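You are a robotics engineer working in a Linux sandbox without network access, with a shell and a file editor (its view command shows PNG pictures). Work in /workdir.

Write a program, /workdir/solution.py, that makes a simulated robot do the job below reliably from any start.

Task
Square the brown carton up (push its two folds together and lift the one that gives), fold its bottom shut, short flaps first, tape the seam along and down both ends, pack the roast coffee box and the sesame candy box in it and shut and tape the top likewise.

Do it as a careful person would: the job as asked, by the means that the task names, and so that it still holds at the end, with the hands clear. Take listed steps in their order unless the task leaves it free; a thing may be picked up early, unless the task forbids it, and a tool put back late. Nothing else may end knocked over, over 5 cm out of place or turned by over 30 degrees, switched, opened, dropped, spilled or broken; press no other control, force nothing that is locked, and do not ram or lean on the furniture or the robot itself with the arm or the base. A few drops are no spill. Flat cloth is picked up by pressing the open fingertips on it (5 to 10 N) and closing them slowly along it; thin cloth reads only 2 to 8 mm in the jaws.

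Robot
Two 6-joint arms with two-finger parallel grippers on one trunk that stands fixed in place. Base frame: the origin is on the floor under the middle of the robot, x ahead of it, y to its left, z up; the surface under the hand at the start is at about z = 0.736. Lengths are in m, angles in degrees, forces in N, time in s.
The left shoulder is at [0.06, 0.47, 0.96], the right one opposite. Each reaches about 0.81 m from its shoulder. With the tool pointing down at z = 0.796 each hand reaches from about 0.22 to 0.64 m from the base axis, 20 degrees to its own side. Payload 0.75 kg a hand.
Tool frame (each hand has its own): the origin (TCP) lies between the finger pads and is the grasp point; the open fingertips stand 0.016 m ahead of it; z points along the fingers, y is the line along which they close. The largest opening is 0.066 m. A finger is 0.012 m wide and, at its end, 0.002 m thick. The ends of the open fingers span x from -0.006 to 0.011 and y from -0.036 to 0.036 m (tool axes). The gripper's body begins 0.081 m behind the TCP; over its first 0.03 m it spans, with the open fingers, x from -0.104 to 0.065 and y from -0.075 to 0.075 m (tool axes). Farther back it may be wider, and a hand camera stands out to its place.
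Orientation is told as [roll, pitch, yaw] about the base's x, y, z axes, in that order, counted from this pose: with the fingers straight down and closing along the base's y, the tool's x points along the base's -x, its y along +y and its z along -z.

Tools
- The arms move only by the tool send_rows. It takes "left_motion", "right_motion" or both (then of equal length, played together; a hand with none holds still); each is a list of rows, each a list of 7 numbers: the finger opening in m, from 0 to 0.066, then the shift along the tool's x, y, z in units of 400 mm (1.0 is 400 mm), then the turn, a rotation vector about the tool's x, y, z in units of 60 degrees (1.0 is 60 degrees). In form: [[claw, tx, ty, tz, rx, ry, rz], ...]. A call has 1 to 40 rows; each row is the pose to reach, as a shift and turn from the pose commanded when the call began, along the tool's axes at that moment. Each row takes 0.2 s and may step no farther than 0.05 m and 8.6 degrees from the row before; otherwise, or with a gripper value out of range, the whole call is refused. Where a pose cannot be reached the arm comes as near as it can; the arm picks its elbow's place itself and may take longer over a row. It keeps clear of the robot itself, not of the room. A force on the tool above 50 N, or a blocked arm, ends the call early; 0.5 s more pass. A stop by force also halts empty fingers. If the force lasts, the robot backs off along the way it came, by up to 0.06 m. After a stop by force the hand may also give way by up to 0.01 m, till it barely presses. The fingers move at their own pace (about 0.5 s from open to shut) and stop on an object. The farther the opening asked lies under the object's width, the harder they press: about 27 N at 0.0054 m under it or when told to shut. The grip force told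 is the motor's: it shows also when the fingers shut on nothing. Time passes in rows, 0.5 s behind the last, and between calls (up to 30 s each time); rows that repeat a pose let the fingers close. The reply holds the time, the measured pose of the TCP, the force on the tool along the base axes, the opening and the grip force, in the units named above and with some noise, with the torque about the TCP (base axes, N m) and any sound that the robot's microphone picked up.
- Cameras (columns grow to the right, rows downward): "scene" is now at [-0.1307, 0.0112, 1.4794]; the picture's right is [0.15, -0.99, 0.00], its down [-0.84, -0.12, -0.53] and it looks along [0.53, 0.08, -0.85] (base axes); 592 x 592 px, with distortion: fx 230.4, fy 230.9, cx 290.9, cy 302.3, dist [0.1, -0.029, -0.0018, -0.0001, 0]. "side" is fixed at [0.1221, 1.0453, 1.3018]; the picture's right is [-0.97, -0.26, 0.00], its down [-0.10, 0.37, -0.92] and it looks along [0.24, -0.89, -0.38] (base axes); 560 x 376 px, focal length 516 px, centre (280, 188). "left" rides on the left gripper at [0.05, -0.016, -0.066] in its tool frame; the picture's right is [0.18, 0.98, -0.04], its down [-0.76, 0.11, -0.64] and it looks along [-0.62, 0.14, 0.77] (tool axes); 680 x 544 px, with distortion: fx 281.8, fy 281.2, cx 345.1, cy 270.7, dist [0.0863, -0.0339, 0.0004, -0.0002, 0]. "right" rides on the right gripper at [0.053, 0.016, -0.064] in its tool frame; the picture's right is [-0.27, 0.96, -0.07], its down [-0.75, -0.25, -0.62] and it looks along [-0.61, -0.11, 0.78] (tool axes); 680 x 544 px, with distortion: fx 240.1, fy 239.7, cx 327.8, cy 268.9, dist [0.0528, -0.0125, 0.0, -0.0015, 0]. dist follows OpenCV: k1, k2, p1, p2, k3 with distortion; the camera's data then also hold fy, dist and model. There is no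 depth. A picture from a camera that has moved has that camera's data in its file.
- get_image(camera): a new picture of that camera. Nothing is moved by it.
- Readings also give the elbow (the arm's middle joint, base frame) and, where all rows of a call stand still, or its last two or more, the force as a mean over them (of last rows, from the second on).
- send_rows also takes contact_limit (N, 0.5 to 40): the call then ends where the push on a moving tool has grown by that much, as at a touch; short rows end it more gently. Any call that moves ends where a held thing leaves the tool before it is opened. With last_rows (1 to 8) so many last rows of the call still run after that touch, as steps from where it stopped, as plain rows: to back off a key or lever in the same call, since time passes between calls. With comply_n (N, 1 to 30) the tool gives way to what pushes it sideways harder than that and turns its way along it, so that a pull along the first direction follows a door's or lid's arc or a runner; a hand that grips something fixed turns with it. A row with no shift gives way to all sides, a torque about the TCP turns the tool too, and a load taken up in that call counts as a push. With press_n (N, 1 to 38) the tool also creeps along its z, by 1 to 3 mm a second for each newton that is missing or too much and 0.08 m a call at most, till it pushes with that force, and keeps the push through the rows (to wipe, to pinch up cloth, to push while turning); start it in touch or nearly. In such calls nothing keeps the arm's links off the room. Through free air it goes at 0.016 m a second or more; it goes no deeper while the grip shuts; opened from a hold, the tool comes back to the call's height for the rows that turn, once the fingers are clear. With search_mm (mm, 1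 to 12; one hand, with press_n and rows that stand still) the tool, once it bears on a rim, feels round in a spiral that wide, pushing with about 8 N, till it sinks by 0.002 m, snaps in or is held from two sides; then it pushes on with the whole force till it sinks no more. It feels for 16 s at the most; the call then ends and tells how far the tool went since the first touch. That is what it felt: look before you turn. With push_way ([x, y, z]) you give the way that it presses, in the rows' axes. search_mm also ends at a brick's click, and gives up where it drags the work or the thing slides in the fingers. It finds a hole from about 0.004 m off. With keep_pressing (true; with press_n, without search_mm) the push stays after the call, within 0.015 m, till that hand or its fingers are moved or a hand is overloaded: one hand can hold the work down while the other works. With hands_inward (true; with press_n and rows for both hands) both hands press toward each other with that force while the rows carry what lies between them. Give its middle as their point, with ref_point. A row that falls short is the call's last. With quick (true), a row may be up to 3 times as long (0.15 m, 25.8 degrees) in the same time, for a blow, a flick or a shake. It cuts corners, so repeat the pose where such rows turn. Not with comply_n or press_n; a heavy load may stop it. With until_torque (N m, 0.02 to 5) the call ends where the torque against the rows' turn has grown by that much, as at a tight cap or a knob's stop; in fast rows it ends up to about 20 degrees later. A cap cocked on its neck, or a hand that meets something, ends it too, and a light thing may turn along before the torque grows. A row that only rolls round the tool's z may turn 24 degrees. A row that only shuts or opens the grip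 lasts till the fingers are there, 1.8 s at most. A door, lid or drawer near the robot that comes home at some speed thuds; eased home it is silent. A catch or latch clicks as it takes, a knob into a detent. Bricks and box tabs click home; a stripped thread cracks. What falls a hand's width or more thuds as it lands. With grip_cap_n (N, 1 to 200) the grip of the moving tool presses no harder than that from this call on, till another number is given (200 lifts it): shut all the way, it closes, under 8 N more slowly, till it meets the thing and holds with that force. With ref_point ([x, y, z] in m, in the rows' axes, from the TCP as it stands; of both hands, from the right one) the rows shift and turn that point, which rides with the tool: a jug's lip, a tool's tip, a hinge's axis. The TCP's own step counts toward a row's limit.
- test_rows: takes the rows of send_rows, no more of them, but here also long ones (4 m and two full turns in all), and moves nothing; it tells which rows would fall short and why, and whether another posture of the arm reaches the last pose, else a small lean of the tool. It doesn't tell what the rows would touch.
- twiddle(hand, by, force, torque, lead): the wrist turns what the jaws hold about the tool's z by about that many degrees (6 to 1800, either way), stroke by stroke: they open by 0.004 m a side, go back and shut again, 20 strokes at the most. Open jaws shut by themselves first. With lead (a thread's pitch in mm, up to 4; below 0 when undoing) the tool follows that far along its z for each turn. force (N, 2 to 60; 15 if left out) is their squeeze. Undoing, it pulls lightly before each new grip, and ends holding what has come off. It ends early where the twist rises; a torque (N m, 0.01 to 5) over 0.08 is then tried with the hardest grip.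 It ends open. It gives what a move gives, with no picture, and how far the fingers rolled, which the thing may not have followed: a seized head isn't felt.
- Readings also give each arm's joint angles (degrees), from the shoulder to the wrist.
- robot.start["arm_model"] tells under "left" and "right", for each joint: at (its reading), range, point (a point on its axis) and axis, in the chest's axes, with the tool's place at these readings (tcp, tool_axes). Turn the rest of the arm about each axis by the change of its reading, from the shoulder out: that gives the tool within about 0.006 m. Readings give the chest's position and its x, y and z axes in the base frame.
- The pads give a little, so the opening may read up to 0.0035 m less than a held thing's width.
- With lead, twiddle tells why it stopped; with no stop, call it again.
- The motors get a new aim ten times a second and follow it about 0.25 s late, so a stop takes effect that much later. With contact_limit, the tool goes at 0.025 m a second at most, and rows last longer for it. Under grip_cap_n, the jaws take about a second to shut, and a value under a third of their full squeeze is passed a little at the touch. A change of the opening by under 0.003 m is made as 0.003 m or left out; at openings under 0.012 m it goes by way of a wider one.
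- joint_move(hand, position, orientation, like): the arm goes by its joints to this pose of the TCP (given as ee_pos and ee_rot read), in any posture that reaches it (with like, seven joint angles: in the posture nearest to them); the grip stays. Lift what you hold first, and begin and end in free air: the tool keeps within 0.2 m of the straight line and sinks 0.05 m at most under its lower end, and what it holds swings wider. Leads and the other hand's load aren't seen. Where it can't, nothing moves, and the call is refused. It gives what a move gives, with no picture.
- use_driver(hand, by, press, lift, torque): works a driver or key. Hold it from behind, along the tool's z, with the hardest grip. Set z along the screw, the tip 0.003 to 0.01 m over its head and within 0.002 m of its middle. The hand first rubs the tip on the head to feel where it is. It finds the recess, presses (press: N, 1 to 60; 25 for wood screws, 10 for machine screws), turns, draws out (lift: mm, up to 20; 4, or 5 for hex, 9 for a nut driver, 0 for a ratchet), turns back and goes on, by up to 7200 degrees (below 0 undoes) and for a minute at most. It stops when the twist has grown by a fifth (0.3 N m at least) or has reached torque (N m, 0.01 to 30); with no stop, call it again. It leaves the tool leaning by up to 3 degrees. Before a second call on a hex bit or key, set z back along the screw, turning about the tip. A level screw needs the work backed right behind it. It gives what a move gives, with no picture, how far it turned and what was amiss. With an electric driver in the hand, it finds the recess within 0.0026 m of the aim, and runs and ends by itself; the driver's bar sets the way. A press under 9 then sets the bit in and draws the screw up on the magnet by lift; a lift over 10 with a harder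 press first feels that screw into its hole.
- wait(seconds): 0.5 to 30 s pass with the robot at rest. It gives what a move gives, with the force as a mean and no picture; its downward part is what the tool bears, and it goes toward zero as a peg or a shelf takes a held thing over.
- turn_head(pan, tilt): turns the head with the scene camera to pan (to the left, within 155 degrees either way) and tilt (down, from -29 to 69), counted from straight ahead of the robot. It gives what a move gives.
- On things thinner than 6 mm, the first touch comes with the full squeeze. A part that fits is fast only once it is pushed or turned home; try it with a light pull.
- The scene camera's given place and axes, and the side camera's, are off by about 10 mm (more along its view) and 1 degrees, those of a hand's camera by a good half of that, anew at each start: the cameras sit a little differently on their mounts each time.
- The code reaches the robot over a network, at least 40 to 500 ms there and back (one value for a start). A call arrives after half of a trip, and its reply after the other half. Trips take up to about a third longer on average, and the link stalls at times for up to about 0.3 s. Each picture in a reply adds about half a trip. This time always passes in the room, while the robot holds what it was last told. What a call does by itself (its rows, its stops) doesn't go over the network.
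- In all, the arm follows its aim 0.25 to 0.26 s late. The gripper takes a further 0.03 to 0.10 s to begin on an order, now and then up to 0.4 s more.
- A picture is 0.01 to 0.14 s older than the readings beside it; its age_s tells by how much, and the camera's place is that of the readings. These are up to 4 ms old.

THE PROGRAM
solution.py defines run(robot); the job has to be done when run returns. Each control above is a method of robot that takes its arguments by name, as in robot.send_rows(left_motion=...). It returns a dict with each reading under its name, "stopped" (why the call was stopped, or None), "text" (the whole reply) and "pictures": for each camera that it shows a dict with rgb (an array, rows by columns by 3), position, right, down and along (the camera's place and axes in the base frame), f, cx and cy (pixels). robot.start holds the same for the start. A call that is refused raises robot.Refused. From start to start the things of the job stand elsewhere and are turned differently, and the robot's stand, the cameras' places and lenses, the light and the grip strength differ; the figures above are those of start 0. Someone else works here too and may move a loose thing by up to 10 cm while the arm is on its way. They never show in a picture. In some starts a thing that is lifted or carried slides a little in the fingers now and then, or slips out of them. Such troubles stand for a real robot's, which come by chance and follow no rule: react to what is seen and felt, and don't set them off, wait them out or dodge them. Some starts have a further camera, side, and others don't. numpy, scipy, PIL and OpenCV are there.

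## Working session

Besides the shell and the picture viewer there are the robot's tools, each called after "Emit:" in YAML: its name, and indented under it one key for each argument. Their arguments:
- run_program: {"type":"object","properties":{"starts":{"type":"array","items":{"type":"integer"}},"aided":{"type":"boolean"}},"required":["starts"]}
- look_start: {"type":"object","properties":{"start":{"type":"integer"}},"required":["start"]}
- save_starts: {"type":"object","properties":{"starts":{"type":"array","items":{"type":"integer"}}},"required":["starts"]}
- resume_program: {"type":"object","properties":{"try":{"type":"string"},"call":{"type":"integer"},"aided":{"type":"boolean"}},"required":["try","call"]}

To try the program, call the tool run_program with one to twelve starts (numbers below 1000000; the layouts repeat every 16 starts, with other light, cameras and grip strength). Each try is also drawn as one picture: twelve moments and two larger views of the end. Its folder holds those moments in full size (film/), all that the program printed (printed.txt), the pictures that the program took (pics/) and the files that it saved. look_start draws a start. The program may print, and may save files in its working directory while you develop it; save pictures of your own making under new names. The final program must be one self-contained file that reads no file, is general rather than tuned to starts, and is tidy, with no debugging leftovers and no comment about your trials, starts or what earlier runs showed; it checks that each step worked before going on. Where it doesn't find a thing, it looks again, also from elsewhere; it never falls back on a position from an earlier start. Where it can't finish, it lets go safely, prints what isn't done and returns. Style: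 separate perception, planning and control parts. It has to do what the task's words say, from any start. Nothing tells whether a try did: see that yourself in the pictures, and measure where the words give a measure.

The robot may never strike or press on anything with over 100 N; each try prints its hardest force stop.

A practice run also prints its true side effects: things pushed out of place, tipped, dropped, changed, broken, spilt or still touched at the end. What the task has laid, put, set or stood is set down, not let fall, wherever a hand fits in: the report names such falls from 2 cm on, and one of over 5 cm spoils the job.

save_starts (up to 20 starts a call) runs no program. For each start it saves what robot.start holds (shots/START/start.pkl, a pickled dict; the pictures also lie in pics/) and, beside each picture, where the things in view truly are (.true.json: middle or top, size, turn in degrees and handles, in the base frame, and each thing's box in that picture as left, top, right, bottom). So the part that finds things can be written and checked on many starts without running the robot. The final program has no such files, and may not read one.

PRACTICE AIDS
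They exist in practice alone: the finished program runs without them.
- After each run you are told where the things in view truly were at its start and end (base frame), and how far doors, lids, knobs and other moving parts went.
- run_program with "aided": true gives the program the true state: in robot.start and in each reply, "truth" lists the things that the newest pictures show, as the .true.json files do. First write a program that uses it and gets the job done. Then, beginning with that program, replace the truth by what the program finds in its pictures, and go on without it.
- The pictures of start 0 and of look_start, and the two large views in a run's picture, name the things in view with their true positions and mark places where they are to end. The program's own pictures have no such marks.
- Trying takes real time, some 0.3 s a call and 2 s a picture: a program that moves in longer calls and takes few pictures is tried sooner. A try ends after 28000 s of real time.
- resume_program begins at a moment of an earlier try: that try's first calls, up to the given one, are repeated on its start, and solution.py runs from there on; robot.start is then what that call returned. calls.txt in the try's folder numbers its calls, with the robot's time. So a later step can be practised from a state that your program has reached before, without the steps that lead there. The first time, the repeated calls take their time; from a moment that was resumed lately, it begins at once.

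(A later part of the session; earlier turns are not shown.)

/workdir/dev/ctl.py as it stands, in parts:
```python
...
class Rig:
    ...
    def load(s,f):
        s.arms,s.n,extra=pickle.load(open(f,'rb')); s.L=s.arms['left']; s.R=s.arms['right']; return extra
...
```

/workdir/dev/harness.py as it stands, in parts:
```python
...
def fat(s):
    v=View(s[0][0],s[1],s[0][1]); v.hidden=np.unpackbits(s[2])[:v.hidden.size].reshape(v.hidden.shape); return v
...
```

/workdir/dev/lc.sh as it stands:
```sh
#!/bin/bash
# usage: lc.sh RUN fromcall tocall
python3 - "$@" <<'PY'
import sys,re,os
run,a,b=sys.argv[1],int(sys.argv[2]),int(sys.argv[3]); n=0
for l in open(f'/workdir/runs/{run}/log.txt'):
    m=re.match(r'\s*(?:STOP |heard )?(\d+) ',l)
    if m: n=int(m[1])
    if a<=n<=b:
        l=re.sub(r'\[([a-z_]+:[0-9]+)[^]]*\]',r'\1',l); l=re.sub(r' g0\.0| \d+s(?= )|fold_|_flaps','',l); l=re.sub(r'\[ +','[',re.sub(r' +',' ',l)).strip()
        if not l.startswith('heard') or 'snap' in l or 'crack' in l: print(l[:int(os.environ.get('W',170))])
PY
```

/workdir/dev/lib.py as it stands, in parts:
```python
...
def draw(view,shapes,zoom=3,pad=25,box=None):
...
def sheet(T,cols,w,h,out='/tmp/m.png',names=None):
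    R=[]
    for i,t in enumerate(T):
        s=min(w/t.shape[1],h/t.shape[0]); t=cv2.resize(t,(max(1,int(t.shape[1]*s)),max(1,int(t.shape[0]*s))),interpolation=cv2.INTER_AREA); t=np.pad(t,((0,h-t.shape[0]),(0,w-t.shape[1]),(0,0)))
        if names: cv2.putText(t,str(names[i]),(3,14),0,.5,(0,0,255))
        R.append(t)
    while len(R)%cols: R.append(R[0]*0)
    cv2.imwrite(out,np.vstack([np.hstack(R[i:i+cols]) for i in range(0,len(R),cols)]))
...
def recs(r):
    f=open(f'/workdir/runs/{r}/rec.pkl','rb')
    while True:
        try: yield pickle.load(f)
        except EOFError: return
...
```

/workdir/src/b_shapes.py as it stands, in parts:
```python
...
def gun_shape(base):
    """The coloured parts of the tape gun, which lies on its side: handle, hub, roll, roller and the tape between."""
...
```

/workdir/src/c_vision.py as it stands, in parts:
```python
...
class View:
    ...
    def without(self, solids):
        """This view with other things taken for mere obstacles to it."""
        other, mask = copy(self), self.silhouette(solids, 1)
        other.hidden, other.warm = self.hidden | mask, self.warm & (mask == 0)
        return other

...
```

Emit:
run_program:
  starts: [32,35,36,37,38,41,42,43,45,46]
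  aided: true

```text
start 32: the program ran to its end; ended at 227 s after 155 calls; force stops 0; side effects: parcel coffee is still touched; picture: runs/083_start32/film.png
truly, at the start (base frame, m): roast coffee box middle [0.576, 0.08, 0.768], turned -14.0 degrees; brown carton inside top [0.383, -0.102, 0.815], turned -113.0 degrees; sesame candy box middle [0.372, 0.085, 0.758], turned -22.0 degrees; brown carton back bottom flap middle [0.284, -0.224, 0.747], turned to 0.0 degrees (shut 90.0, open 0.0); brown carton back wall middle [0.366, -0.258, 0.747], turned to 178.0 degrees (shut 90.0, open 0.0); brown carton right bottom flap middle [0.274, -0.258, 0.741], turned to -0.0 degrees (shut 90.0, open 0.0); brown carton front bottom flap middle [0.342, -0.085, 0.738], turned to 0.0 degrees (shut 90.0, open 0.0); brown carton left bottom flap middle [0.359, -0.054, 0.744], turned to 0.0 degrees (shut 90.0, open 0.0); brown carton left wall middle [0.437, -0.087, 0.744], turned to 2.0 degrees (shut 90.0, open 0.0); brown carton back top flap middle [0.448, -0.292, 0.747], turned to 0.0 degrees (shut 90.0, open 0.0); yellow lantern pane middle [0.601, 0.911, 0.791], turned -97.0 degrees; brown carton front top flap middle [0.506, -0.153, 0.738], turned to 0.0 degrees (shut 90.0, open 0.0); brown carton left top flap middle [0.516, -0.119, 0.744], turned to 0.0 degrees (shut 90.0, open 0.0); red lantern pane middle [0.653, 0.905, 0.791], turned -97.0 degrees
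truly, at the end (base frame, m): brown carton middle [0.424, -0.119, 0.738], turned -113.0 degrees; roast coffee box middle [0.559, 0.101, 0.768], turned -17.0 degrees; brown carton inside top [0.383, -0.102, 0.815], turned -113.0 degrees; sesame candy box middle [0.4, 0.422, 0.758], turned -8.0 degrees; brown carton left top flap middle [0.516, -0.119, 0.744], turned to 0.0 degrees (shut 90.0, open 0.0); brown carton left wall middle [0.437, -0.087, 0.744], turned to 2.0 degrees (shut 90.0, open 0.0); brown carton left bottom flap middle [0.359, -0.054, 0.744], turned to 0.0 degrees (shut 90.0, open 0.0); brown carton front top flap middle [0.506, -0.153, 0.738], turned to 0.0 degrees (shut 90.0, open 0.0); brown carton front bottom flap middle [0.342, -0.085, 0.738], turned to 0.0 degrees (shut 90.0, open 0.0); red tape gun middle [0.417, -0.532, 0.765], turned -29.0 degrees; carton leaflet middle [0.728, -0.26, 0.869], turned -95.0 degrees; brown carton back wall middle [0.366, -0.258, 0.747], turned to 178.0 degrees (shut 90.0, open 0.0); brown carton back top flap middle [0.448, -0.292, 0.747], turned to 0.0 degrees (shut 90.0, open 0.0); brown carton back bottom flap middle [0.284, -0.224, 0.747], turned to 0.0 degrees (shut 90.0, open 0.0); brown carton right top flap middle [0.431, -0.323, 0.741], turned to -0.0 degrees (shut 90.0, open 0.0)
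truly, parts that move: brown carton back bottom flap turns from 90 (shut) to 0 (open) degrees: 0 at the start, 0 to 0 on the way, 0 at the end; brown carton back wall turns from 90 (shut) to 0 (open) degrees: 178 at the start, 178 to 178 on the way, 178 at the end; brown carton right bottom flap turns from 90 (shut) to 0 (open) degrees: -0 at the start, -0 to -0 on the way, -0 at the end; brown carton front bottom flap turns from 90 (shut) to 0 (open) degrees: 0 at the start, 0 to 0 on the way, 0 at the end; brown carton left bottom flap turns from 90 (shut) to 0 (open) degrees: 0 at the start, 0 to 0 on the way, 0 at the end; brown carton left wall turns from 90 (shut) to 0 (open) degrees: 2 at the start, 2 to 2 on the way, 2 at the end; brown carton back top flap turns from 90 (shut) to 0 (open) degrees: 0 at the start, 0 to 0 on the way, 0 at the end; brown carton front top flap turns from 90 (shut) to 0 (open) degrees: 0 at the start, 0 to 0 on the way, 0 at the end
STOP 98 swing:121<travel:127<put_box:233 stopped in row 3 (left hand): the arm was blocked; the commanded pose is now the measured one
99 Trying again, because stopped in row 3 (left hand): the arm was blocked; the commanded pos
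STOP 126 swing:121<travel:127<put_box:233 stopped in row 3 (left hand): the arm was blocked; the commanded pose is now the measured one
127 Trying again, because stopped in row 3 (left hand): the arm was blocked; the commanded pos
STOP 154 swing:121<travel:127<put_box:233 stopped in row 3 (left hand): the arm was blocked; the commanded pose is now the measured one
FAIL room Stopped('stopped in row 3 (left hand): the arm was blocked; the commanded pose is now the measured one') 155 [761, 186, 247, 233, 127, 121]

start 35: the program ran to its end; ended at 987 s after 605 calls; force stops 0; side effects: none; picture: runs/083_start35/film.png
truly, at the start (base frame, m): brown carton middle [0.497, 0.006, 0.736], turned -99.0 degrees; roast coffee box middle [0.394, 0.18, 0.766], turned 160.0 degrees; brown carton inside top [0.453, 0.013, 0.813], turned -99.0 degrees; sesame candy box middle [0.571, 0.158, 0.755], turned 174.0 degrees; brown carton left bottom flap middle [0.419, 0.054, 0.742], turned to 0.0 degrees (shut 90.0, open 0.0); brown carton front bottom flap middle [0.41, 0.02, 0.736], turned to 0.0 degrees (shut 90.0, open 0.0); brown carton back bottom flap middle [0.386, -0.128, 0.745], turned to 0.0 degrees (shut 90.0, open 0.0); brown carton left wall middle [0.503, 0.041, 0.742], turned to 2.0 degrees (shut 90.0, open 0.0); brown carton right bottom flap middle [0.384, -0.163, 0.739], turned to -0.0 degrees (shut 90.0, open 0.0); brown carton back wall middle [0.473, -0.142, 0.745], turned to 178.0 degrees (shut 90.0, open 0.0); brown carton left top flap middle [0.587, 0.027, 0.742], turned to 0.0 degrees (shut 90.0, open 0.0); brown carton front top flap middle [0.585, -0.008, 0.736], turned to 0.0 degrees (shut 90.0, open 0.0); brown carton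 back top flap middle [0.561, -0.156, 0.745], turned to 0.0 degrees (shut 90.0, open 0.0)
truly, at the end (base frame, m): brown carton middle [0.371, -0.147, 0.787], turned 154.0 degrees; roast coffee box middle [0.34, -0.047, 0.773], turned 70.0 degrees; brown carton inside top [0.405, -0.079, 0.742], turned 154.0 degrees; sesame candy box middle [0.419, -0.082, 0.761], turned 64.0 degrees; red tape gun middle [0.553, -0.417, 0.763], turned -26.0 degrees
truly, parts that move: brown carton left bottom flap turns from 90 (shut) to 0 (open) degrees: 0 at the start, -5 to 116.3 on the way, 89.7 at the end; brown carton front bottom flap turns from 90 (shut) to 0 (open) degrees: 0 at the start, -83.2 to 90.3 on the way, 90 at the end; brown carton back bottom flap turns from 90 (shut) to 0 (open) degrees: 0 at the start, -24.7 to 90.8 on the way, 90 at the end; brown carton left wall turns from 90 (shut) to 0 (open) degrees: 2 at the start, 2 to 135 on the way, 87.5 at the end; brown carton right bottom flap turns from 90 (shut) to 0 (open) degrees: -0 at the start, -0.5 to 107 on the way, 89.7 at the end; brown carton back wall turns from 90 (shut) to 0 (open) degrees: 178 at the start, 45 to 178 on the way, 92.5 at the end; brown carton left top flap turns from 90 (shut) to 0 (open) degrees: 0 at the start, -0.7 to 103.5 on the way, 90 at the end; brown carton front top flap turns from 90 (shut) to 0 (open) degrees: 0 at the start, -82.7 to 90.3 on the way, 90.3 at the end
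STOP 380 take_box:215<pack:704 stopped in row 4 (left hand): the held thing left the tool; the commanded pose is now the measured one
381 Trying again, because stopped in row 4 (left hand): the held thing left the tool; the comm
reached park 605 987.1

start 36: the program ran to its end; ended at 593 s after 342 calls; force stops 0; side effects: gift carton back bottom is still touched; gift carton front bottom is still touched; picture: runs/083_start36/film.png
truly, at the start (base frame, m): roast coffee box middle [0.572, 0.076, 0.771], turned 53.0 degrees; brown carton inside top [0.491, -0.133, 0.821], turned -99.0 degrees; sesame candy box middle [0.41, 0.189, 0.761], turned -169.0 degrees; brown carton back bottom flap middle [0.424, -0.274, 0.754], turned to 0.0 degrees (shut 90.0, open 0.0); brown carton right bottom flap middle [0.422, -0.309, 0.747], turned to -0.0 degrees (shut 90.0, open 0.0); brown carton front bottom flap middle [0.448, -0.126, 0.744], turned to 0.0 degrees (shut 90.0, open 0.0); brown carton back wall middle [0.512, -0.288, 0.754], turned to 178.0 degrees (shut 90.0, open 0.0); brown carton left bottom flap middle [0.457, -0.092, 0.751], turned to 0.0 degrees (shut 90.0, open 0.0); brown carton left wall middle [0.541, -0.105, 0.751], turned to 2.0 degrees (shut 90.0, open 0.0); red tape gun middle [0.46, -0.447, 0.772], turned -39.0 degrees; brown carton back top flap middle [0.599, -0.302, 0.754], turned to 0.0 degrees (shut 90.0, open 0.0); yellow lantern pane middle [0.598, 0.924, 0.805], turned -96.0 degrees; brown carton front top flap middle [0.623, -0.154, 0.744], turned to 0.0 degrees (shut 90.0, open 0.0); brown carton left top flap middle [0.625, -0.118, 0.751], turned to 0.0 degrees (shut 90.0, open 0.0); red lantern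 pane middle [0.656, 0.918, 0.805], turned -96.0 degrees
truly, at the end (base frame, m): brown carton middle [0.35, -0.125, 0.869], turned -25.0 degrees; roast coffee box middle [0.578, 0.384, 0.771], turned 170.0 degrees; brown carton inside top [0.383, -0.055, 0.914], turned -25.0 degrees; sesame candy box middle [0.394, 0.428, 0.761], turned 172.0 degrees; brown carton left bottom flap middle [0.318, -0.026, 0.916], turned to 90.0 degrees (shut 90.0, open 0.0); brown carton front bottom flap middle [0.366, -0.09, 0.92], turned to 90.3 degrees (shut 90.0, open 0.0); brown carton back bottom flap middle [0.404, -0.022, 0.92], turned to 90.3 degrees (shut 90.0, open 0.0); brown carton left wall middle [0.284, -0.008, 0.869], turned to 88.2 degrees (shut 90.0, open 0.0); red tape gun middle [0.46, -0.447, 0.772], turned -39.0 degrees; brown carton back wall middle [0.42, 0.012, 0.869], turned to 91.8 degrees (shut 90.0, open 0.0); brown carton right bottom flap middle [0.452, -0.087, 0.916], turned to 90.0 degrees (shut 90.0, open 0.0); brown carton left top flap middle [0.284, -0.008, 0.784], turned to 0.0 degrees (shut 90.0, open 0.0); brown carton front top flap middle [0.35, -0.124, 0.78], turned to 1.4 degrees (shut 90.0, open 0.0); brown carton back top flap middle [0.419, 0.01, 0.78], turned to 2.7 degrees (shut 90.0, open 0.0); brown carton right wall middle [0.486, -0.104, 0.869], turned to 88.2 degrees (shut 90.0, open 0.0); brown carton right top flap middle [0.486, -0.104, 0.784], turned to 0.3 degrees (shut 90.0, open 0.0)
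truly, parts that move: brown carton back bottom flap turns from 90 (shut) to 0 (open) degrees: 0 at the start, -25.3 to 90.7 on the way, 90.3 at the end; brown carton right bottom flap turns from 90 (shut) to 0 (open) degrees: -0 at the start, -1 to 108.4 on the way, 90 at the end; brown carton front bottom flap turns from 90 (shut) to 0 (open) degrees: 0 at the start, -83.1 to 90.3 on the way, 90.3 at the end; brown carton back wall turns from 90 (shut) to 0 (open) degrees: 178 at the start, 45 to 178 on the way, 91.8 at the end; brown carton left bottom flap turns from 90 (shut) to 0 (open) degrees: 0 at the start, -5.2 to 114.1 on the way, 90 at the end; brown carton left wall turns from 90 (shut) to 0 (open) degrees: 2 at the start, 2 to 135 on the way, 88.2 at the end; brown carton back top flap turns from 90 (shut) to 0 (open) degrees: 0 at the start, -0.5 to 5.5 on the way, 2.7 at the end; brown carton front top flap turns from 90 (shut) to 0 (open) degrees: 0 at the start, -1.6 to 2.5 on the way, 1.4 at the end
STOP 115 take_box:215<set_aside:246<make_room:186 stopped in row 4 (left hand): the held thing left the tool; the commanded pose is now the measured one
116 Trying again, because stopped in row 4 (left hand): the held thing left the tool; the comm
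STOP 264 fold_short_flaps:455<fold:500 stopped in row 1 (left hand): the held thing left the tool; the commanded pose is now the measured one
324 Trying again, because the tape gun is not to be seen
333 Trying again, because the tape gun is not to be seen
FAIL tape Failure('the tape gun is not to be seen') 342 [761, 647, 540, 509, 93, 75]

start 37: the program ran to its end; ended at 1148 s after 632 calls; force stops 0; side effects: none; picture: runs/083_start37/film.png
truly, at the start (base frame, m): brown carton middle [0.44, -0.086, 0.748], turned -125.0 degrees; roast coffee box middle [0.331, 0.27, 0.776], turned -89.0 degrees; brown carton inside top [0.403, -0.06, 0.824], turned -125.0 degrees; sesame candy box middle [0.546, 0.15, 0.766], turned -33.0 degrees; brown carton back bottom flap middle [0.281, -0.157, 0.757], turned to 0.0 degrees (shut 90.0, open 0.0); brown carton back wall middle [0.354, -0.208, 0.757], turned to 178.0 degrees (shut 90.0, open 0.0); brown carton right bottom flap middle [0.264, -0.188, 0.75], turned to -0.0 degrees (shut 90.0, open 0.0); brown carton front bottom flap middle [0.367, -0.035, 0.748], turned to 0.0 degrees (shut 90.0, open 0.0); brown carton left bottom flap middle [0.391, -0.008, 0.754], turned to 0.0 degrees (shut 90.0, open 0.0); brown carton left wall middle [0.46, -0.057, 0.754], turned to 2.0 degrees (shut 90.0, open 0.0); brown carton back top flap middle [0.426, -0.259, 0.757], turned to 0.0 degrees (shut 90.0, open 0.0); brown carton front top flap middle [0.513, -0.137, 0.748], turned to 0.0 degrees (shut 90.0, open 0.0); brown carton left top flap middle [0.53, -0.106, 0.754], turned to 0.0 degrees (shut 90.0, open 0.0); red tape gun middle [0.414, -0.434, 0.775], turned -5.0 degrees
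truly, at the end (base frame, m): brown carton middle [0.371, -0.138, 0.798], turned 141.0 degrees; roast coffee box middle [0.365, -0.037, 0.783], turned -128.0 degrees; brown carton inside top [0.42, -0.078, 0.754], turned 141.0 degrees; sesame candy box middle [0.429, -0.083, 0.772], turned -128.0 degrees; red tape gun middle [0.415, -0.436, 0.775], turned -6.0 degrees
truly, parts that move: brown carton back bottom flap turns from 90 (shut) to 0 (open) degrees: 0 at the start, -24.9 to 90.7 on the way, 90 at the end; brown carton back wall turns from 90 (shut) to 0 (open) degrees: 178 at the start, 45 to 178 on the way, 92.5 at the end; brown carton right bottom flap turns from 90 (shut) to 0 (open) degrees: -0 at the start, -0.7 to 105.6 on the way, 89.7 at the end; brown carton front bottom flap turns from 90 (shut) to 0 (open) degrees: 0 at the start, -83.1 to 90.3 on the way, 90 at the end; brown carton left bottom flap turns from 90 (shut) to 0 (open) degrees: 0 at the start, -5 to 109.4 on the way, 89.7 at the end; brown carton left wall turns from 90 (shut) to 0 (open) degrees: 2 at the start, 2 to 135 on the way, 87.5 at the end; brown carton back top flap turns from 90 (shut) to 0 (open) degrees: 0 at the start, -26.9 to 90.5 on the way, 90.3 at the end; brown carton front top flap turns from 90 (shut) to 0 (open) degrees: 0 at the start, -82.8 to 90.3 on the way, 90.2 at the end
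96 Trying again, because the fingers missed the roast coffee box
reached park 632 1148.3

start 38: the program ran to its end; ended at 1095 s after 595 calls; force stops 0; side effects: none; picture: runs/083_start38/film.png
truly, at the start (base frame, m): brown carton middle [0.5, -0.165, 0.733], turned -107.0 degrees; roast coffee box middle [0.357, 0.103, 0.76], turned 47.0 degrees; brown carton inside top [0.457, -0.152, 0.81], turned -107.0 degrees; sesame candy box middle [0.501, 0.174, 0.751], turned -91.0 degrees; brown carton back bottom flap middle [0.371, -0.282, 0.742], turned to 0.0 degrees (shut 90.0, open 0.0); brown carton front bottom flap middle [0.415, -0.139, 0.733], turned to 0.0 degrees (shut 90.0, open 0.0); brown carton left bottom flap middle [0.429, -0.107, 0.739], turned to 0.0 degrees (shut 90.0, open 0.0); brown carton right bottom flap middle [0.364, -0.317, 0.735], turned to -0.0 degrees (shut 90.0, open 0.0); brown carton back wall middle [0.456, -0.309, 0.742], turned to 178.0 degrees (shut 90.0, open 0.0); brown carton left wall middle [0.51, -0.132, 0.739], turned to 2.0 degrees (shut 90.0, open 0.0); brown carton back top flap middle [0.541, -0.335, 0.742], turned to 0.0 degrees (shut 90.0, open 0.0); brown carton front top flap middle [0.585, -0.191, 0.733], turned to 0.0 degrees (shut 90.0, open 0.0); brown carton left top flap middle [0.591, -0.157, 0.739], turned to 0.0 degrees (shut 90.0, open 0.0)
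truly, at the end (base frame, m): brown carton middle [0.362, -0.144, 0.783], turned 148.0 degrees; roast coffee box middle [0.349, -0.044, 0.767], turned 61.0 degrees; brown carton inside top [0.403, -0.079, 0.739], turned 148.0 degrees; sesame candy box middle [0.416, -0.084, 0.756], turned -122.0 degrees; red tape gun middle [0.513, -0.532, 0.76], turned -2.0 degrees
truly, parts that move: brown carton back bottom flap turns from 90 (shut) to 0 (open) degrees: 0 at the start, -25.4 to 90.8 on the way, 90 at the end; brown carton front bottom flap turns from 90 (shut) to 0 (open) degrees: 0 at the start, -83.8 to 90.3 on the way, 90 at the end; brown carton left bottom flap turns from 90 (shut) to 0 (open) degrees: 0 at the start, -5 to 115.5 on the way, 89.7 at the end; brown carton right bottom flap turns from 90 (shut) to 0 (open) degrees: -0 at the start, -0.2 to 109.1 on the way, 89.7 at the end; brown carton back wall turns from 90 (shut) to 0 (open) degrees: 178 at the start, 45 to 178 on the way, 92.5 at the end; brown carton left wall turns from 90 (shut) to 0 (open) degrees: 2 at the start, 2 to 135 on the way, 87.5 at the end; brown carton back top flap turns from 90 (shut) to 0 (open) degrees: 0 at the start, -27 to 90.6 on the way, 90.3 at the end; brown carton front top flap turns from 90 (shut) to 0 (open) degrees: 0 at the start, -83.6 to 90.3 on the way, 90.3 at the end
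94 Trying again, because the fingers came down on something
reached park 595 1094.9

start 41: the program ran to its end; ended at 886 s after 501 calls; force stops 0; side effects: parcel candy on the floor; parcel candy was dropped, not set down; sesame candy box was let fall 103 cm into its place; picture: runs/083_start41/film.png
truly, at the start (base frame, m): brown carton middle [0.375, -0.104, 0.739], turned -29.0 degrees; roast coffee box middle [0.578, 0.057, 0.766], turned 120.0 degrees; brown carton inside top [0.353, -0.143, 0.816], turned -29.0 degrees; sesame candy box middle [0.268, 0.178, 0.757], turned -150.0 degrees; brown carton left bottom flap middle [0.303, -0.161, 0.746], turned to 0.0 degrees (shut 90.0, open 0.0); brown carton front bottom flap middle [0.332, -0.182, 0.739], turned to 0.0 degrees (shut 90.0, open 0.0); brown carton back bottom flap middle [0.463, -0.254, 0.749], turned to 0.0 degrees (shut 90.0, open 0.0); brown carton left wall middle [0.344, -0.087, 0.746], turned to 2.0 degrees (shut 90.0, open 0.0); brown carton back wall middle [0.506, -0.176, 0.749], turned to 178.0 degrees (shut 90.0, open 0.0); brown carton left top flap middle [0.385, -0.012, 0.746], turned to 0.0 degrees (shut 90.0, open 0.0); brown carton front top flap middle [0.418, -0.026, 0.739], turned to 0.0 degrees (shut 90.0, open 0.0); brown carton back top flap middle [0.549, -0.098, 0.749], turned to 0.0 degrees (shut 90.0, open 0.0); brown carton right top flap middle [0.578, -0.118, 0.742], turned to -0.0 degrees (shut 90.0, open 0.0); red tape gun middle [0.465, -0.517, 0.767], turned 56.0 degrees
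truly, at the end (base frame, m): brown carton middle [0.323, -0.001, 0.79], turned 158.0 degrees; roast coffee box middle [0.343, 0.069, 0.77], turned 66.0 degrees; brown carton inside top [0.353, 0.07, 0.745], turned 158.0 degrees; sesame candy box middle [0.521, 0.44, 0.021], turned 104.0 degrees; red tape gun middle [0.465, -0.517, 0.767], turned 55.0 degrees
truly, parts that move: brown carton left bottom flap turns from 90 (shut) to 0 (open) degrees: 0 at the start, -5.1 to 108.9 on the way, 89.8 at the end; brown carton front bottom flap turns from 90 (shut) to 0 (open) degrees: 0 at the start, -83.2 to 90.3 on the way, 90.1 at the end; brown carton back bottom flap turns from 90 (shut) to 0 (open) degrees: 0 at the start, -22.7 to 90.7 on the way, 90.1 at the end; brown carton left wall turns from 90 (shut) to 0 (open) degrees: 2 at the start, 2 to 135 on the way, 87.5 at the end; brown carton back wall turns from 90 (shut) to 0 (open) degrees: 178 at the start, 45 to 178 on the way, 92.5 at the end; brown carton left top flap turns from 90 (shut) to 0 (open) degrees: 0 at the start, -1.5 to 0.1 on the way, -1.4 at the end; brown carton front top flap turns from 90 (shut) to 0 (open) degrees: 0 at the start, -82.7 to 1.3 on the way, -47.9 at the end; brown carton back top flap turns from 90 (shut) to 0 (open) degrees: 0 at the start, -25.8 to 2.2 on the way, -12.1 at the end
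439 Trying again, because the sesame candy box does not go in
470 Trying again, because the right hand cannot take the sesame candy box
FAIL candy Failure('the right hand cannot take the sesame candy box') 501 [761, 703, 243, 198, 20]

start 42: the program ran to its end; ended at 1083 s after 646 calls; force stops 0; side effects: none; picture: runs/083_start42/film.png
truly, at the start (base frame, m): brown carton middle [0.313, 0.001, 0.746], turned -93.0 degrees; roast coffee box middle [0.466, 0.203, 0.773], turned -127.0 degrees; brown carton inside top [0.269, 0.003, 0.823], turned -93.0 degrees; sesame candy box middle [0.344, 0.19, 0.764], turned -109.0 degrees; brown carton left wall middle [0.315, 0.036, 0.753], turned to 2.0 degrees (shut 90.0, open 0.0); brown carton left bottom flap middle [0.23, 0.04, 0.753], turned to 0.0 degrees (shut 90.0, open 0.0); brown carton front bottom flap middle [0.225, 0.005, 0.746], turned to 0.0 degrees (shut 90.0, open 0.0); brown carton back wall middle [0.306, -0.149, 0.756], turned to 178.0 degrees (shut 90.0, open 0.0); brown carton back bottom flap middle [0.217, -0.145, 0.756], turned to 0.0 degrees (shut 90.0, open 0.0); brown carton left top flap middle [0.4, 0.032, 0.753], turned to 0.0 degrees (shut 90.0, open 0.0); brown carton front top flap middle [0.402, -0.004, 0.746], turned to 0.0 degrees (shut 90.0, open 0.0); brown carton back top flap middle [0.395, -0.153, 0.756], turned to 0.0 degrees (shut 90.0, open 0.0); carton leaflet middle [0.656, -0.028, 0.877], turned -97.0 degrees
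truly, at the end (base frame, m): brown carton middle [0.359, -0.135, 0.797], turned 154.0 degrees; roast coffee box middle [0.334, -0.032, 0.781], turned 66.0 degrees; brown carton inside top [0.393, -0.066, 0.752], turned 154.0 degrees; sesame candy box middle [0.406, -0.067, 0.769], turned -116.0 degrees; red tape gun middle [0.509, -0.46, 0.774], turned -28.0 degrees
truly, parts that move: brown carton left wall turns from 90 (shut) to 0 (open) degrees: 2 at the start, 2 to 135 on the way, 87.4 at the end; brown carton left bottom flap turns from 90 (shut) to 0 (open) degrees: 0 at the start, -5.1 to 104.1 on the way, 89.7 at the end; brown carton front bottom flap turns from 90 (shut) to 0 (open) degrees: 0 at the start, -83.8 to 90.3 on the way, 90 at the end; brown carton back wall turns from 90 (shut) to 0 (open) degrees: 178 at the start, 45 to 178 on the way, 92.6 at the end; brown carton back bottom flap turns from 90 (shut) to 0 (open) degrees: 0 at the start, -24.7 to 90.5 on the way, 90 at the end; brown carton left top flap turns from 90 (shut) to 0 (open) degrees: 0 at the start, -0.6 to 103.5 on the way, 90 at the end; brown carton front top flap turns from 90 (shut) to 0 (open) degrees: 0 at the start, -83.8 to 90.3 on the way, 90.3 at the end; brown carton back top flap turns from 90 (shut) to 0 (open) degrees: 0 at the start, -26.7 to 90.6 on the way, 90.3 at the end
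STOP 57 swing:121<park:131<calibrate:165 right hand out of reach, approached as far as the arm can: row 13 (row 13: the arm can't take that pose from this posture; short by 0.01 m and 2.0 degrees)
57 Trying again, because a pose was out of reach
reached park 646 1083.2

start 43: the program ran to its end; ended at 993 s after 625 calls; force stops 0; side effects: none; picture: runs/083_start43/film.png
truly, at the start (base frame, m): brown carton middle [0.49, -0.175, 0.734], turned -79.0 degrees; roast coffee box middle [0.435, 0.082, 0.763], turned 145.0 degrees; brown carton inside top [0.446, -0.183, 0.81], turned -79.0 degrees; sesame candy box middle [0.325, 0.111, 0.752], turned 56.0 degrees; brown carton back bottom flap middle [0.43, -0.338, 0.743], turned to 0.0 degrees (shut 90.0, open 0.0); brown carton front bottom flap middle [0.403, -0.191, 0.734], turned to 0.0 degrees (shut 90.0, open 0.0); brown carton left bottom flap middle [0.4, -0.156, 0.74], turned to 0.0 degrees (shut 90.0, open 0.0); brown carton back wall middle [0.517, -0.322, 0.743], turned to 178.0 degrees (shut 90.0, open 0.0); brown carton left wall middle [0.483, -0.14, 0.74], turned to 2.0 degrees (shut 90.0, open 0.0); brown carton back top flap middle [0.605, -0.306, 0.743], turned to 0.0 degrees (shut 90.0, open 0.0); brown carton front top flap middle [0.577, -0.158, 0.734], turned to 0.0 degrees (shut 90.0, open 0.0); brown carton left top flap middle [0.567, -0.124, 0.74], turned to 0.0 degrees (shut 90.0, open 0.0); red tape gun middle [0.512, -0.513, 0.761], turned -25.0 degrees
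truly, at the end (base frame, m): brown carton middle [0.365, -0.139, 0.784], turned 145.0 degrees; roast coffee box middle [0.344, -0.032, 0.77], turned 58.0 degrees; brown carton inside top [0.409, -0.075, 0.74], turned 145.0 degrees; sesame candy box middle [0.42, -0.083, 0.758], turned 56.0 degrees; red tape gun middle [0.512, -0.514, 0.761], turned -25.0 degrees
truly, parts that move: brown carton back bottom flap turns from 90 (shut) to 0 (open) degrees: 0 at the start, -25.3 to 90.8 on the way, 90 at the end; brown carton front bottom flap turns from 90 (shut) to 0 (open) degrees: 0 at the start, -82.9 to 90.3 on the way, 90 at the end; brown carton left bottom flap turns from 90 (shut) to 0 (open) degrees: 0 at the start, -5 to 115.7 on the way, 89.7 at the end; brown carton back wall turns from 90 (shut) to 0 (open) degrees: 178 at the start, 45 to 178 on the way, 92.4 at the end; brown carton left wall turns from 90 (shut) to 0 (open) degrees: 2 at the start, 2 to 135 on the way, 87.6 at the end; brown carton back top flap turns from 90 (shut) to 0 (open) degrees: 0 at the start, -26.4 to 90.6 on the way, 90.3 at the end; brown carton front top flap turns from 90 (shut) to 0 (open) degrees: 0 at the start, -82.7 to 90.3 on the way, 90.3 at the end; brown carton left top flap turns from 90 (shut) to 0 (open) degrees: 0 at the start, -0.6 to 103.1 on the way, 90 at the end
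77 Trying again, because the fingers missed the roast coffee box
STOP 431 take_box:215<pack:704 stopped in row 4 (left hand): the held thing left the tool; the commanded pose is now the measured one
432 Trying again, because stopped in row 4 (left hand): the held thing left the tool; the comm
reached park 625 993.4

start 45: the program ran to its end; ended at 1160 s after 722 calls; force stops 0; side effects: none; picture: runs/083_start45/film.png
truly, at the start (base frame, m): brown carton middle [0.439, 0.001, 0.751], turned -82.0 degrees; roast coffee box middle [0.279, 0.153, 0.779], turned -69.0 degrees; brown carton inside top [0.394, -0.005, 0.828], turned -82.0 degrees; sesame candy box middle [0.445, 0.181, 0.769], turned 12.0 degrees; brown carton back bottom flap middle [0.371, -0.16, 0.76], turned to 0.0 degrees (shut 90.0, open 0.0); brown carton front bottom flap middle [0.351, -0.011, 0.751], turned to 0.0 degrees (shut 90.0, open 0.0); brown carton right bottom flap middle [0.38, -0.194, 0.754], turned to -0.0 degrees (shut 90.0, open 0.0); brown carton left bottom flap middle [0.35, 0.024, 0.758], turned to 0.0 degrees (shut 90.0, open 0.0); brown carton back wall middle [0.459, -0.148, 0.76], turned to 178.0 degrees (shut 90.0, open 0.0); brown carton left wall middle [0.434, 0.036, 0.758], turned to 2.0 degrees (shut 90.0, open 0.0); brown carton back top flap middle [0.547, -0.135, 0.76], turned to 0.0 degrees (shut 90.0, open 0.0); brown carton front top flap middle [0.527, 0.013, 0.751], turned to 0.0 degrees (shut 90.0, open 0.0); brown carton left top flap middle [0.518, 0.047, 0.758], turned to 0.0 degrees (shut 90.0, open 0.0); red tape gun middle [0.445, -0.438, 0.779], turned 41.0 degrees; carton leaflet middle [0.727, -0.175, 0.882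], turned -90.0 degrees
truly, at the end (base frame, m): brown carton middle [0.355, -0.142, 0.802], turned 154.0 degrees; roast coffee box middle [0.331, -0.041, 0.786], turned -111.0 degrees; brown carton inside top [0.389, -0.073, 0.757], turned 154.0 degrees; sesame candy box middle [0.403, -0.072, 0.775], turned -115.0 degrees; red tape gun middle [0.491, -0.405, 0.779], turned 89.0 degrees
truly, parts that move: brown carton back bottom flap turns from 90 (shut) to 0 (open) degrees: 0 at the start, -25 to 90.6 on the way, 90 at the end; brown carton front bottom flap turns from 90 (shut) to 0 (open) degrees: 0 at the start, -82.9 to 90.3 on the way, 90 at the end; brown carton right bottom flap turns from 90 (shut) to 0 (open) degrees: -0 at the start, -0.2 to 105.1 on the way, 89.7 at the end; brown carton left bottom flap turns from 90 (shut) to 0 (open) degrees: 0 at the start, -5 to 107.3 on the way, 89.7 at the end; brown carton back wall turns from 90 (shut) to 0 (open) degrees: 178 at the start, 45 to 178 on the way, 92.4 at the end; brown carton left wall turns from 90 (shut) to 0 (open) degrees: 2 at the start, 2 to 135 on the way, 87.6 at the end; brown carton back top flap turns from 90 (shut) to 0 (open) degrees: 0 at the start, -25.8 to 90.5 on the way, 90.3 at the end; brown carton front top flap turns from 90 (shut) to 0 (open) degrees: 0 at the start, -83.4 to 90.3 on the way, 90.3 at the end
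77 Trying again, because the fingers missed the roast coffee box
STOP 580 swing:121<travel:127<return_gun:570 stopped in row 39 (right hand): the held thing left the tool; the commanded pose is now the measured one
581 Trying again, because stopped in row 39 (right hand): the held thing left the tool; the co
STOP 643 swing:121<travel:127<return_gun:570 stopped in row 34 (right hand): the held thing left the tool; the commanded pose is now the measured one
644 Trying again, because stopped in row 34 (right hand): the held thing left the tool; the co
reached park 722 1159.9

start 46: the program ran to its end; ended at 562 s after 343 calls; force stops 0; side effects: gift carton back bottom is still touched; gift carton front bottom is still touched; picture: runs/083_start46/film.png
truly, at the start (base frame, m): brown carton middle [0.327, -0.134, 0.738], turned -95.0 degrees; roast coffee box middle [0.301, 0.06, 0.766], turned -4.0 degrees; brown carton inside top [0.282, -0.13, 0.814], turned -95.0 degrees; sesame candy box middle [0.468, -0.005, 0.756], turned -4.0 degrees; brown carton back wall middle [0.314, -0.283, 0.747], turned to 178.0 degrees (shut 90.0, open 0.0); brown carton back top flap middle [0.402, -0.291, 0.747], turned to 0.0 degrees (shut 90.0, open 0.0); brown carton front top flap middle [0.415, -0.141, 0.738], turned to 0.0 degrees (shut 90.0, open 0.0); brown carton left wall middle [0.33, -0.099, 0.744], turned to 2.0 degrees (shut 90.0, open 0.0); brown carton back bottom flap middle [0.225, -0.275, 0.747], turned to 0.0 degrees (shut 90.0, open 0.0); brown carton left top flap middle [0.415, -0.106, 0.744], turned to 0.0 degrees (shut 90.0, open 0.0); brown carton front bottom flap middle [0.238, -0.126, 0.738], turned to 0.0 degrees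 (shut 90.0, open 0.0); brown carton left bottom flap middle [0.245, -0.091, 0.744], turned to 0.0 degrees (shut 90.0, open 0.0)
truly, at the end (base frame, m): brown carton middle [0.353, -0.147, 0.862], turned -25.0 degrees; roast coffee box middle [0.621, 0.311, 0.766], turned -16.0 degrees; brown carton inside top [0.385, -0.077, 0.907], turned -25.0 degrees; sesame candy box middle [0.35, 0.344, 0.756], turned -25.0 degrees; brown carton left bottom flap middle [0.32, -0.049, 0.909], turned to 90.0 degrees (shut 90.0, open 0.0); brown carton left wall middle [0.287, -0.031, 0.862], turned to 87.4 degrees (shut 90.0, open 0.0); brown carton front bottom flap middle [0.369, -0.112, 0.913], turned to 90.2 degrees (shut 90.0, open 0.0); brown carton back bottom flap middle [0.407, -0.045, 0.913], turned to 90.3 degrees (shut 90.0, open 0.0); brown carton back wall middle [0.423, -0.01, 0.862], turned to 92.6 degrees (shut 90.0, open 0.0); brown carton right bottom flap middle [0.455, -0.108, 0.909], turned to 90.0 degrees (shut 90.0, open 0.0); brown carton left top flap middle [0.287, -0.031, 0.777], turned to 0.0 degrees (shut 90.0, open 0.0); brown carton front top flap middle [0.353, -0.145, 0.774], turned to 2.2 degrees (shut 90.0, open 0.0); brown carton back top flap middle [0.423, -0.01, 0.774], turned to 0.3 degrees (shut 90.0, open 0.0); brown carton right wall middle [0.489, -0.126, 0.862], turned to 87.4 degrees (shut 90.0, open 0.0); brown carton right top flap middle [0.489, -0.126, 0.778], turned to -0.0 degrees (shut 90.0, open 0.0)
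truly, parts that move: brown carton back wall turns from 90 (shut) to 0 (open) degrees: 178 at the start, 45 to 178 on the way, 92.6 at the end; brown carton back top flap turns from 90 (shut) to 0 (open) degrees: 0 at the start, -0.7 to 9 on the way, 0.3 at the end; brown carton front top flap turns from 90 (shut) to 0 (open) degrees: 0 at the start, -0.3 to 4 on the way, 2.2 at the end; brown carton left wall turns from 90 (shut) to 0 (open) degrees: 2 at the start, 2 to 135 on the way, 87.4 at the end; brown carton back bottom flap turns from 90 (shut) to 0 (open) degrees: 0 at the start, -24.8 to 90.5 on the way, 90.3 at the end; brown carton left top flap turns from 90 (shut) to 0 (open) degrees: 0 at the start, 0 to 0 on the way, 0 at the end; brown carton front bottom flap turns from 90 (shut) to 0 (open) degrees: 0 at the start, -81.9 to 90.3 on the way, 90.2 at the end; brown carton left bottom flap turns from 90 (shut) to 0 (open) degrees: 0 at the start, -5.3 to 107.2 on the way, 90 at the end
STOP 322 swing:121<travel:127<return_gun:570 heard: thud stopped in row 40 (right hand): the held thing left the tool; the commanded pose is now the measured one
323 Trying again, because stopped in row 40 (right hand): the held thing left the tool; the co
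338 Trying again, because the tape gun is out of reach
FAIL tape Failure('the tape gun is out of reach') 343 [761, 647, 537, 20]
```

```bash
cd /workdir; W=150 dev/lc.sh 083_start32 88 103; grep -A1 "STOP 98" runs/083_start32/log.txt | tail -1; cd dev; python3 - <<'EOF'
from lib import *
for r in recs('083_start32'):
    if r['n'] in (97,98,99): print(r['n'],r['where'],r['track'].round(0)[::2] if r['n']>97 else r['track'][-1],r['q'],r['order'],r['F'])
EOF
```

```text
88 see_box set_aside:240 roast [0.578 0.076 0.737] 165 err [2 -1 -1] -0.0 size [-5 -3 -2] sup [1.0, 0.85] 0.2s
89 swing:121 l [528 85 877] lag[1 3 0] F[-5 6 0] g66.1
92 see_box take_box:201 roast [0.579 0.078 0.737] 165 err [2 1 1] -0.0 size [0 0 1] sup [0.99, 0.71] 0.3s
93 take_box:209 l [560 82 830] lag[-1 1 -1] F[-7 6 2] g66.1
94 take_box:210 l [573 79 805] lag[0 0 0] F[-8 5 2] g66.1
95 take_box:210 l [579 78 794] lag[0 0 0] F[-9 6 1] g66.1
96 take_box:211 l [580 78 795] lag[-1 0 0] F[-5 4 3] g55.5
97 take_box:215 l [572 84 796] lag[6 -6 39] F[13 -12 -17] g55.5
STOP 98 swing:121<travel:127<put_box:233 stopped in row 3 (left hand): the arm was blocked; the commanded pose is now the measured one
q [32.4, 51.9, 0.0, 62.7, -7.0, 44.5, 28.7] [-14.9, -14.7, 0.0, 94.7, -0.1, 90.3, 0.1]
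99 swing:121 l [587 135 790] lag[3 5 1] F[2 -2 0] g55.5
99 Trying again, because stopped in row 3 (left hand): the arm was blocked; the commanded pos
100 clear_hand:742 l [587 135 790] lag[-1 0 0] F[6 -3 1] g55.5
101 clear_hand:744 l [584 138 808] lag[3 -4 12] F[1 0 -11] g55.5
102 swing:121 l [572 76 820] lag[7 2 14] F[-10 7 -5] g55.5
   q [32.4, 51.9, 0.0, 62.7, -7.0, 44.5, 28.7] [-14.9, -14.7, 0.0, 94.7, -0.1, 90.3, 0.1]
97 take_box:215<set_aside:246<make_room:186 [ 38.83   52.141  55.023 -12.443  48.692  37.657] [ 38.8  55.6  54.9 -12.4  48.9  37.9] [ 38.563  49.102  53.622 -12.506  48.435  37.405] [ 13.1  -11.6  -16.7   -0.09  -0.07   0.01]
99 swing:121<travel:127<put_box:233 [[11. 30. 89.  5. 32.  7.]
 [ 8. 32. 94.  5. 26.  2.]] [32.9 51.9 62.9 -6.8 44.  28.5] [32.4   50.432 62.011 -7.06  44.397 28.7  ] [ 2.2  -2.1   0.2  -0.12  0.13  0.03]
```

```bash
cd /workdir/dev; grep -n "weight_torques" -A12 ../src/a_geometry.py | head -40; python3 - <<'EOF'
from lib import *
import glob
for d in sorted(glob.glob('/workdir/runs/08[13]_start*')):
    L=[]
    for r in recs(d.split('/')[-1]):
        if not r['push'].any() and not r['bias'].any() or 'take_box' in r['where']:
            L.append((round(abs(r['grav'][1]),1),r['n'],r['arm'][0],round(r['w'],1),round(r['way'][1]),round((r['q']-r['order'])[1],1),round((r['q']-r['aim'])[1],1),round((r['F']@r['J'])[1],1)))
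    L=[l for l in L if l[4]<0]; L.sort(reverse=True); print(d[-7:],' '.join(str([x if isinstance(x,str) else float(x) for x in l]).replace(' ','').replace('.0,',',') for l in L[:3]))
EOF
```

```text
218:    def weight_torques(self, q):
219-        links = self.links(q)
220-        axes, origins = self.joint_axes(links)
221-        torques = np.zeros(6)
222-        for joints, mass, middle in ((2, 0.79, apply(links[0], (0.227, 0, 0))),
223-                                     (3, 0.73, apply(links[1], (0.187, 0, 0))),
224-                                     (5, 0.72, apply(links[4], (-0.008, 0, -0.1)))):
225-            lever = np.cross(middle - origins[:joints], -9.81 * mass * Z)
226-            torques[:joints] += (lever * axes[:joints]).sum(axis=1)
227-        return torques
start12 [9.6,17,'l',0,-1,2.6,-0,0.1] [9.4,99,'l',1.2,-1,2.7,-0.2,2.9] [8.4,79,'l',2.1,-1,2.6,-0.1,3.1]
start25 [9.4,79,'l',1.7,-1,2.8,-0.1,2.8] [9.3,26,'l',0,-1,2.3,-0.3,1.7] [9.2,23,'l',0,-1,2.3,-0.3,-0.5]
_start4 [9.7,101,'r',1.6,-1,2.7,-0.4,3.2] [9.6,29,'l',0,-1,2.6,-0.1,0.6] [8.4,119,'l',1.6,-1,2.4,-0.3,2.6]
_start5 [8.8,54,'r',0,-1,2.2,-0.3,0.5] [8.6,154,'l',0,-1,3.2,0.8,0.5] [8.6,134,'l',0,-1,3.3,0.9,0.1]
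_start6 [9.6,17,'l',0,-1,2.2,-0.5,0.2] [9.5,20,'l',0,-1,2.2,-0.4,1.8] [9.4,23,'l',0,-1,2.4,-0.2,-0.0]
_start8 [9.5,92,'l',1.6,-1,2.3,-0.3,2.3] [9.4,14,'l',0,-1,2.3,-0.3,-0.1] [9.4,11,'l',0,-1,1.9,-0.8,2.0]
start32 [9.2,97,'l',2.4,-1,6.5,3.5,7.5] [9.1,153,'l',2.4,-1,6.5,3.4,7.8] [9.1,125,'l',2.4,-1,6.5,3.6,4.8]
start35 [8.8,78,'l',1.4,-1,2.5,-0.2,1.8] [8.4,45,'r',0,-1,2.4,0,0.1] [8.4,23,'l',0,-1,2.3,-0,2.2]
start36 [9.8,98,'r',1.7,-1,3.6,0.6,4.6] [8.8,11,'l',0,-1,2.4,-0.1,1.2] [8.5,142,'l',1.6,-1,2.8,0.2,2.9]
start37 [9.2,11,'l',0,-1,2.8,0.3,0.3] [8.6,78,'l',1.2,-1,2.7,0.1,2.9] [7.9,523,'l',0,-1,1.3,-0.9,-1.1]
start38 [9.6,11,'l',0,-1,2.4,0.2,1.3] [8.5,26,'l',0,-1,2.1,-0.3,2.1] [8.5,23,'l',0,-1,2.1,-0.3,0.7]
start41 [9.4,78,'l',1.7,-1,3.1,0.2,4.4] [8.9,14,'l',0,-1,2.5,0.1,-0.1] [8.6,17,'l',0,-1,2.3,-0.1,0.6]
start42 [8.9,14,'l',0,-1,2.3,-0.2,-0.9] [8.8,88,'l',0,-1,2.4,-0.1,-0.4] [8.5,17,'l',0,-1,2.4,0,-0.0]
start43 [9.2,20,'l',0,-1,2.4,-0.1,0.6] [9,94,'l',2.2,-1,2.6,-0.3,3.4] [8.1,42,'r',0,-1,2.2,-0.1,-0.3]
start45 [9,14,'l',0,-1,2.7,0.2,-0.6] [8.9,45,'r',0,-1,2.2,-0.2,-0.4] [8.5,48,'r',0,-1,1.8,-0.5,-0.4]
start46 [9.3,97,'l',1.1,-1,3.1,0.2,3.5] [8.6,20,'l',0,-1,2.2,-0.3,0.0] [8,54,'r',0,-1,1.9,-0.4,0.5]
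```

View /workdir/runs/083_start32/film.png

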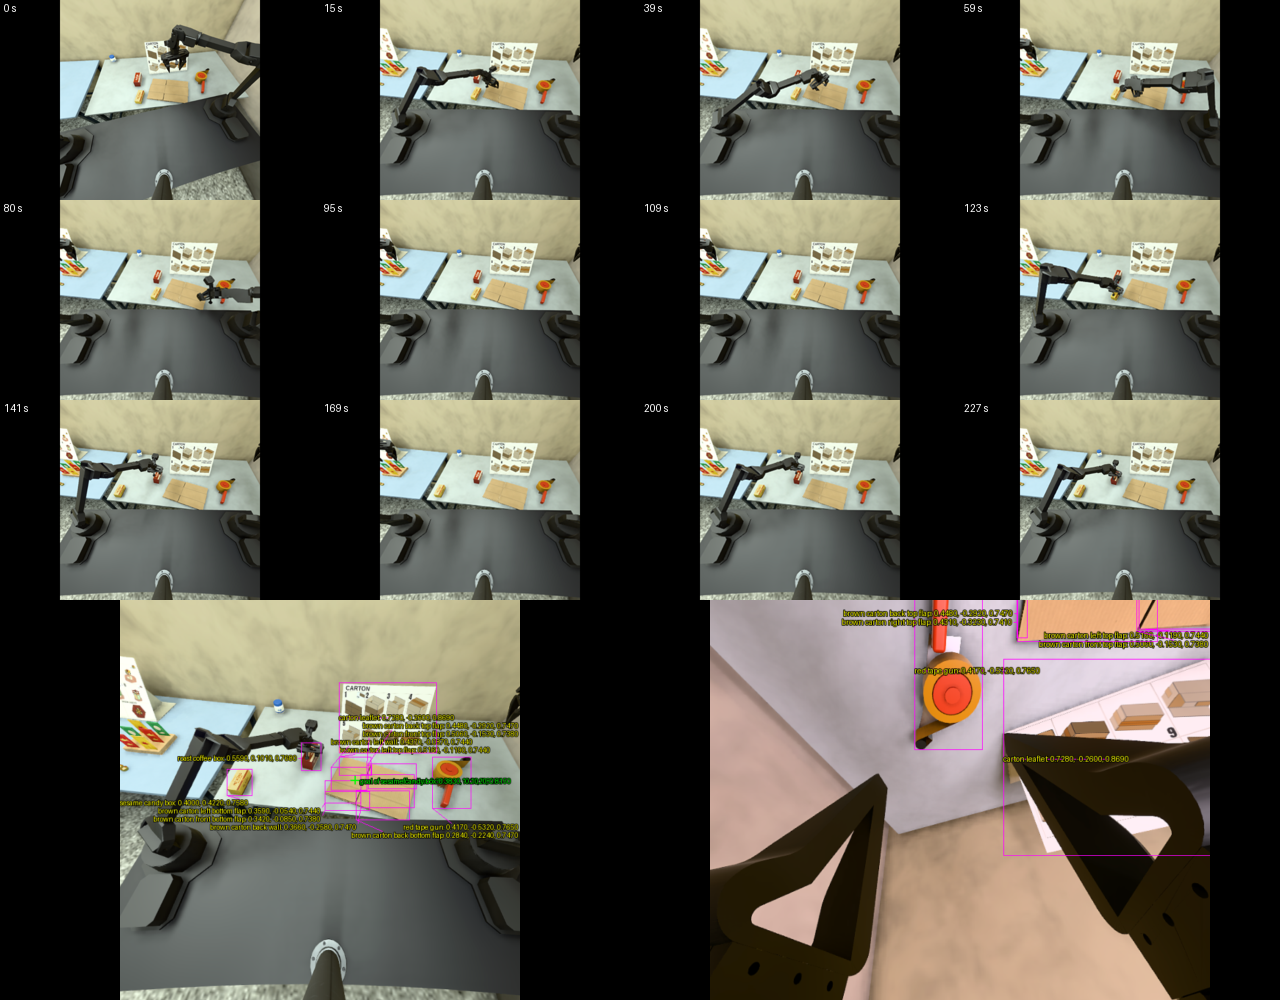

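```bash
cd /workdir; grep -h "see_gun" runs/083_start*/log.txt | sed -E 's/\[[a-z_:0-9<]+\]//' | awk '{print $NF, $(NF-1), $(NF-2)}' | grep -o "\[[0-9., ]*\]" | tr '\n' ' ' | cut -c1-1500; echo; grep "see_gun" runs/083_start36/log.txt | cut -c1-200; ls runs/083_start36/*gun*.png runs/083_start36/pics | tail -22 | tr '\n' ' '
```

```text
[0.9] [0.96] [0.95] [0.89] [0.95] [0.88] [0.95] [0.89] [0.92] [0.92] [0.92] [0.94] [0.94] [0.9] [0.9] [0.93] [0.88] [0.93] [0.94] [0.93] [0.89] [0.88] [0.88] [0.89] [0.89] [0.88] [0.9] [0.9] [0.9] [0.95] [0.93] [0.85] [0.95] [0.86] [0.95] [0.91] [0.92] [0.91] [0.9] [0.9] [0.91] [0.97] [0.96] [0.94] [0.97] [0.94] [0.94] [0.94] [1.0] [0.91] [0.99] [0.89] [0.93] [0.92] [0.93] [0.93] 

64 see_gun [choose_places:176] [ 0.458 -0.455  0.74 ] -39 err [ 3 -1 -1] handle [ 3  0 -1] sup [0.89] 0.4s
320 see_gun [lift_gun:534<tape:647] [ 0.458 -0.455  0.74 ] -39 err [ 3 -1 -1] handle [ 3 -1 -1] sup [0.92] 0.4s
324 see_gun [grip_gun:509<lift_gun:540<tape:647] FAILED (the tape gun is not to be seen) guess  sup [0.29, 0.44] 0.9s
329 see_gun [lift_gun:534<tape:647] [ 0.458 -0.455  0.74 ] -39 err [ 3 -1 -1] handle [ 3  0 -1] sup [0.92] 0.4s
333 see_gun [grip_gun:509<lift_gun:540<tape:647] FAILED (the tape gun is not to be seen) guess  sup [0.39, 0.41] 0.9s
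338 see_gun [lift_gun:534<tape:647] [ 0.458 -0.455  0.74 ] -39 err [ 3 -1 -1] handle [ 3 -1 -1] sup [0.92] 0.4s
342 see_gun [grip_gun:509<lift_gun:540<tape:647] FAILED (the tape gun is not to be seen) guess  sup [0.38, 0.43] 0.9s
331_scene.json 331_scene.png 352_scene.json 352_scene.png 355_scene.json 355_scene.png 358_scene.json 358_scene.png 359_right.json 359_right.png 364_scene.json 364_scene.png 367_scene.json 367_scene.png 368_right.json 368_right.png 373_scene.json 373_scene.png 376_scene.json 376_scene.png 377_right.json 377_right.png 
```

```bash
cd /workdir/dev; python3 - <<'EOF'
from harness import *
d=pickle.load(open('/workdir/runs/083_start36/v324_gun.pkl','rb')); g=pickle.load(open('/workdir/runs/083_start36/v320_gun.pkl','rb'))['result']
V=[fat(s).without(d['things']) for s in d['views']]
v=V[1]; print(v.white,V[0].white,d['views'][1][0][1])
m=np.dstack([v.hidden*255,v.warm*255,(v.warm&(v.warmth>1.1))*255]).astype(np.uint8)
sheet([draw(V[0],[gun_shape(g)],4,30),draw(v,[gun_shape(g)],1,600),m],3,440,360)
EOF
```

```text
[169.942 170.02  161.703] [184.318 188.187 173.047] [181.103 181.068 172.628]
```

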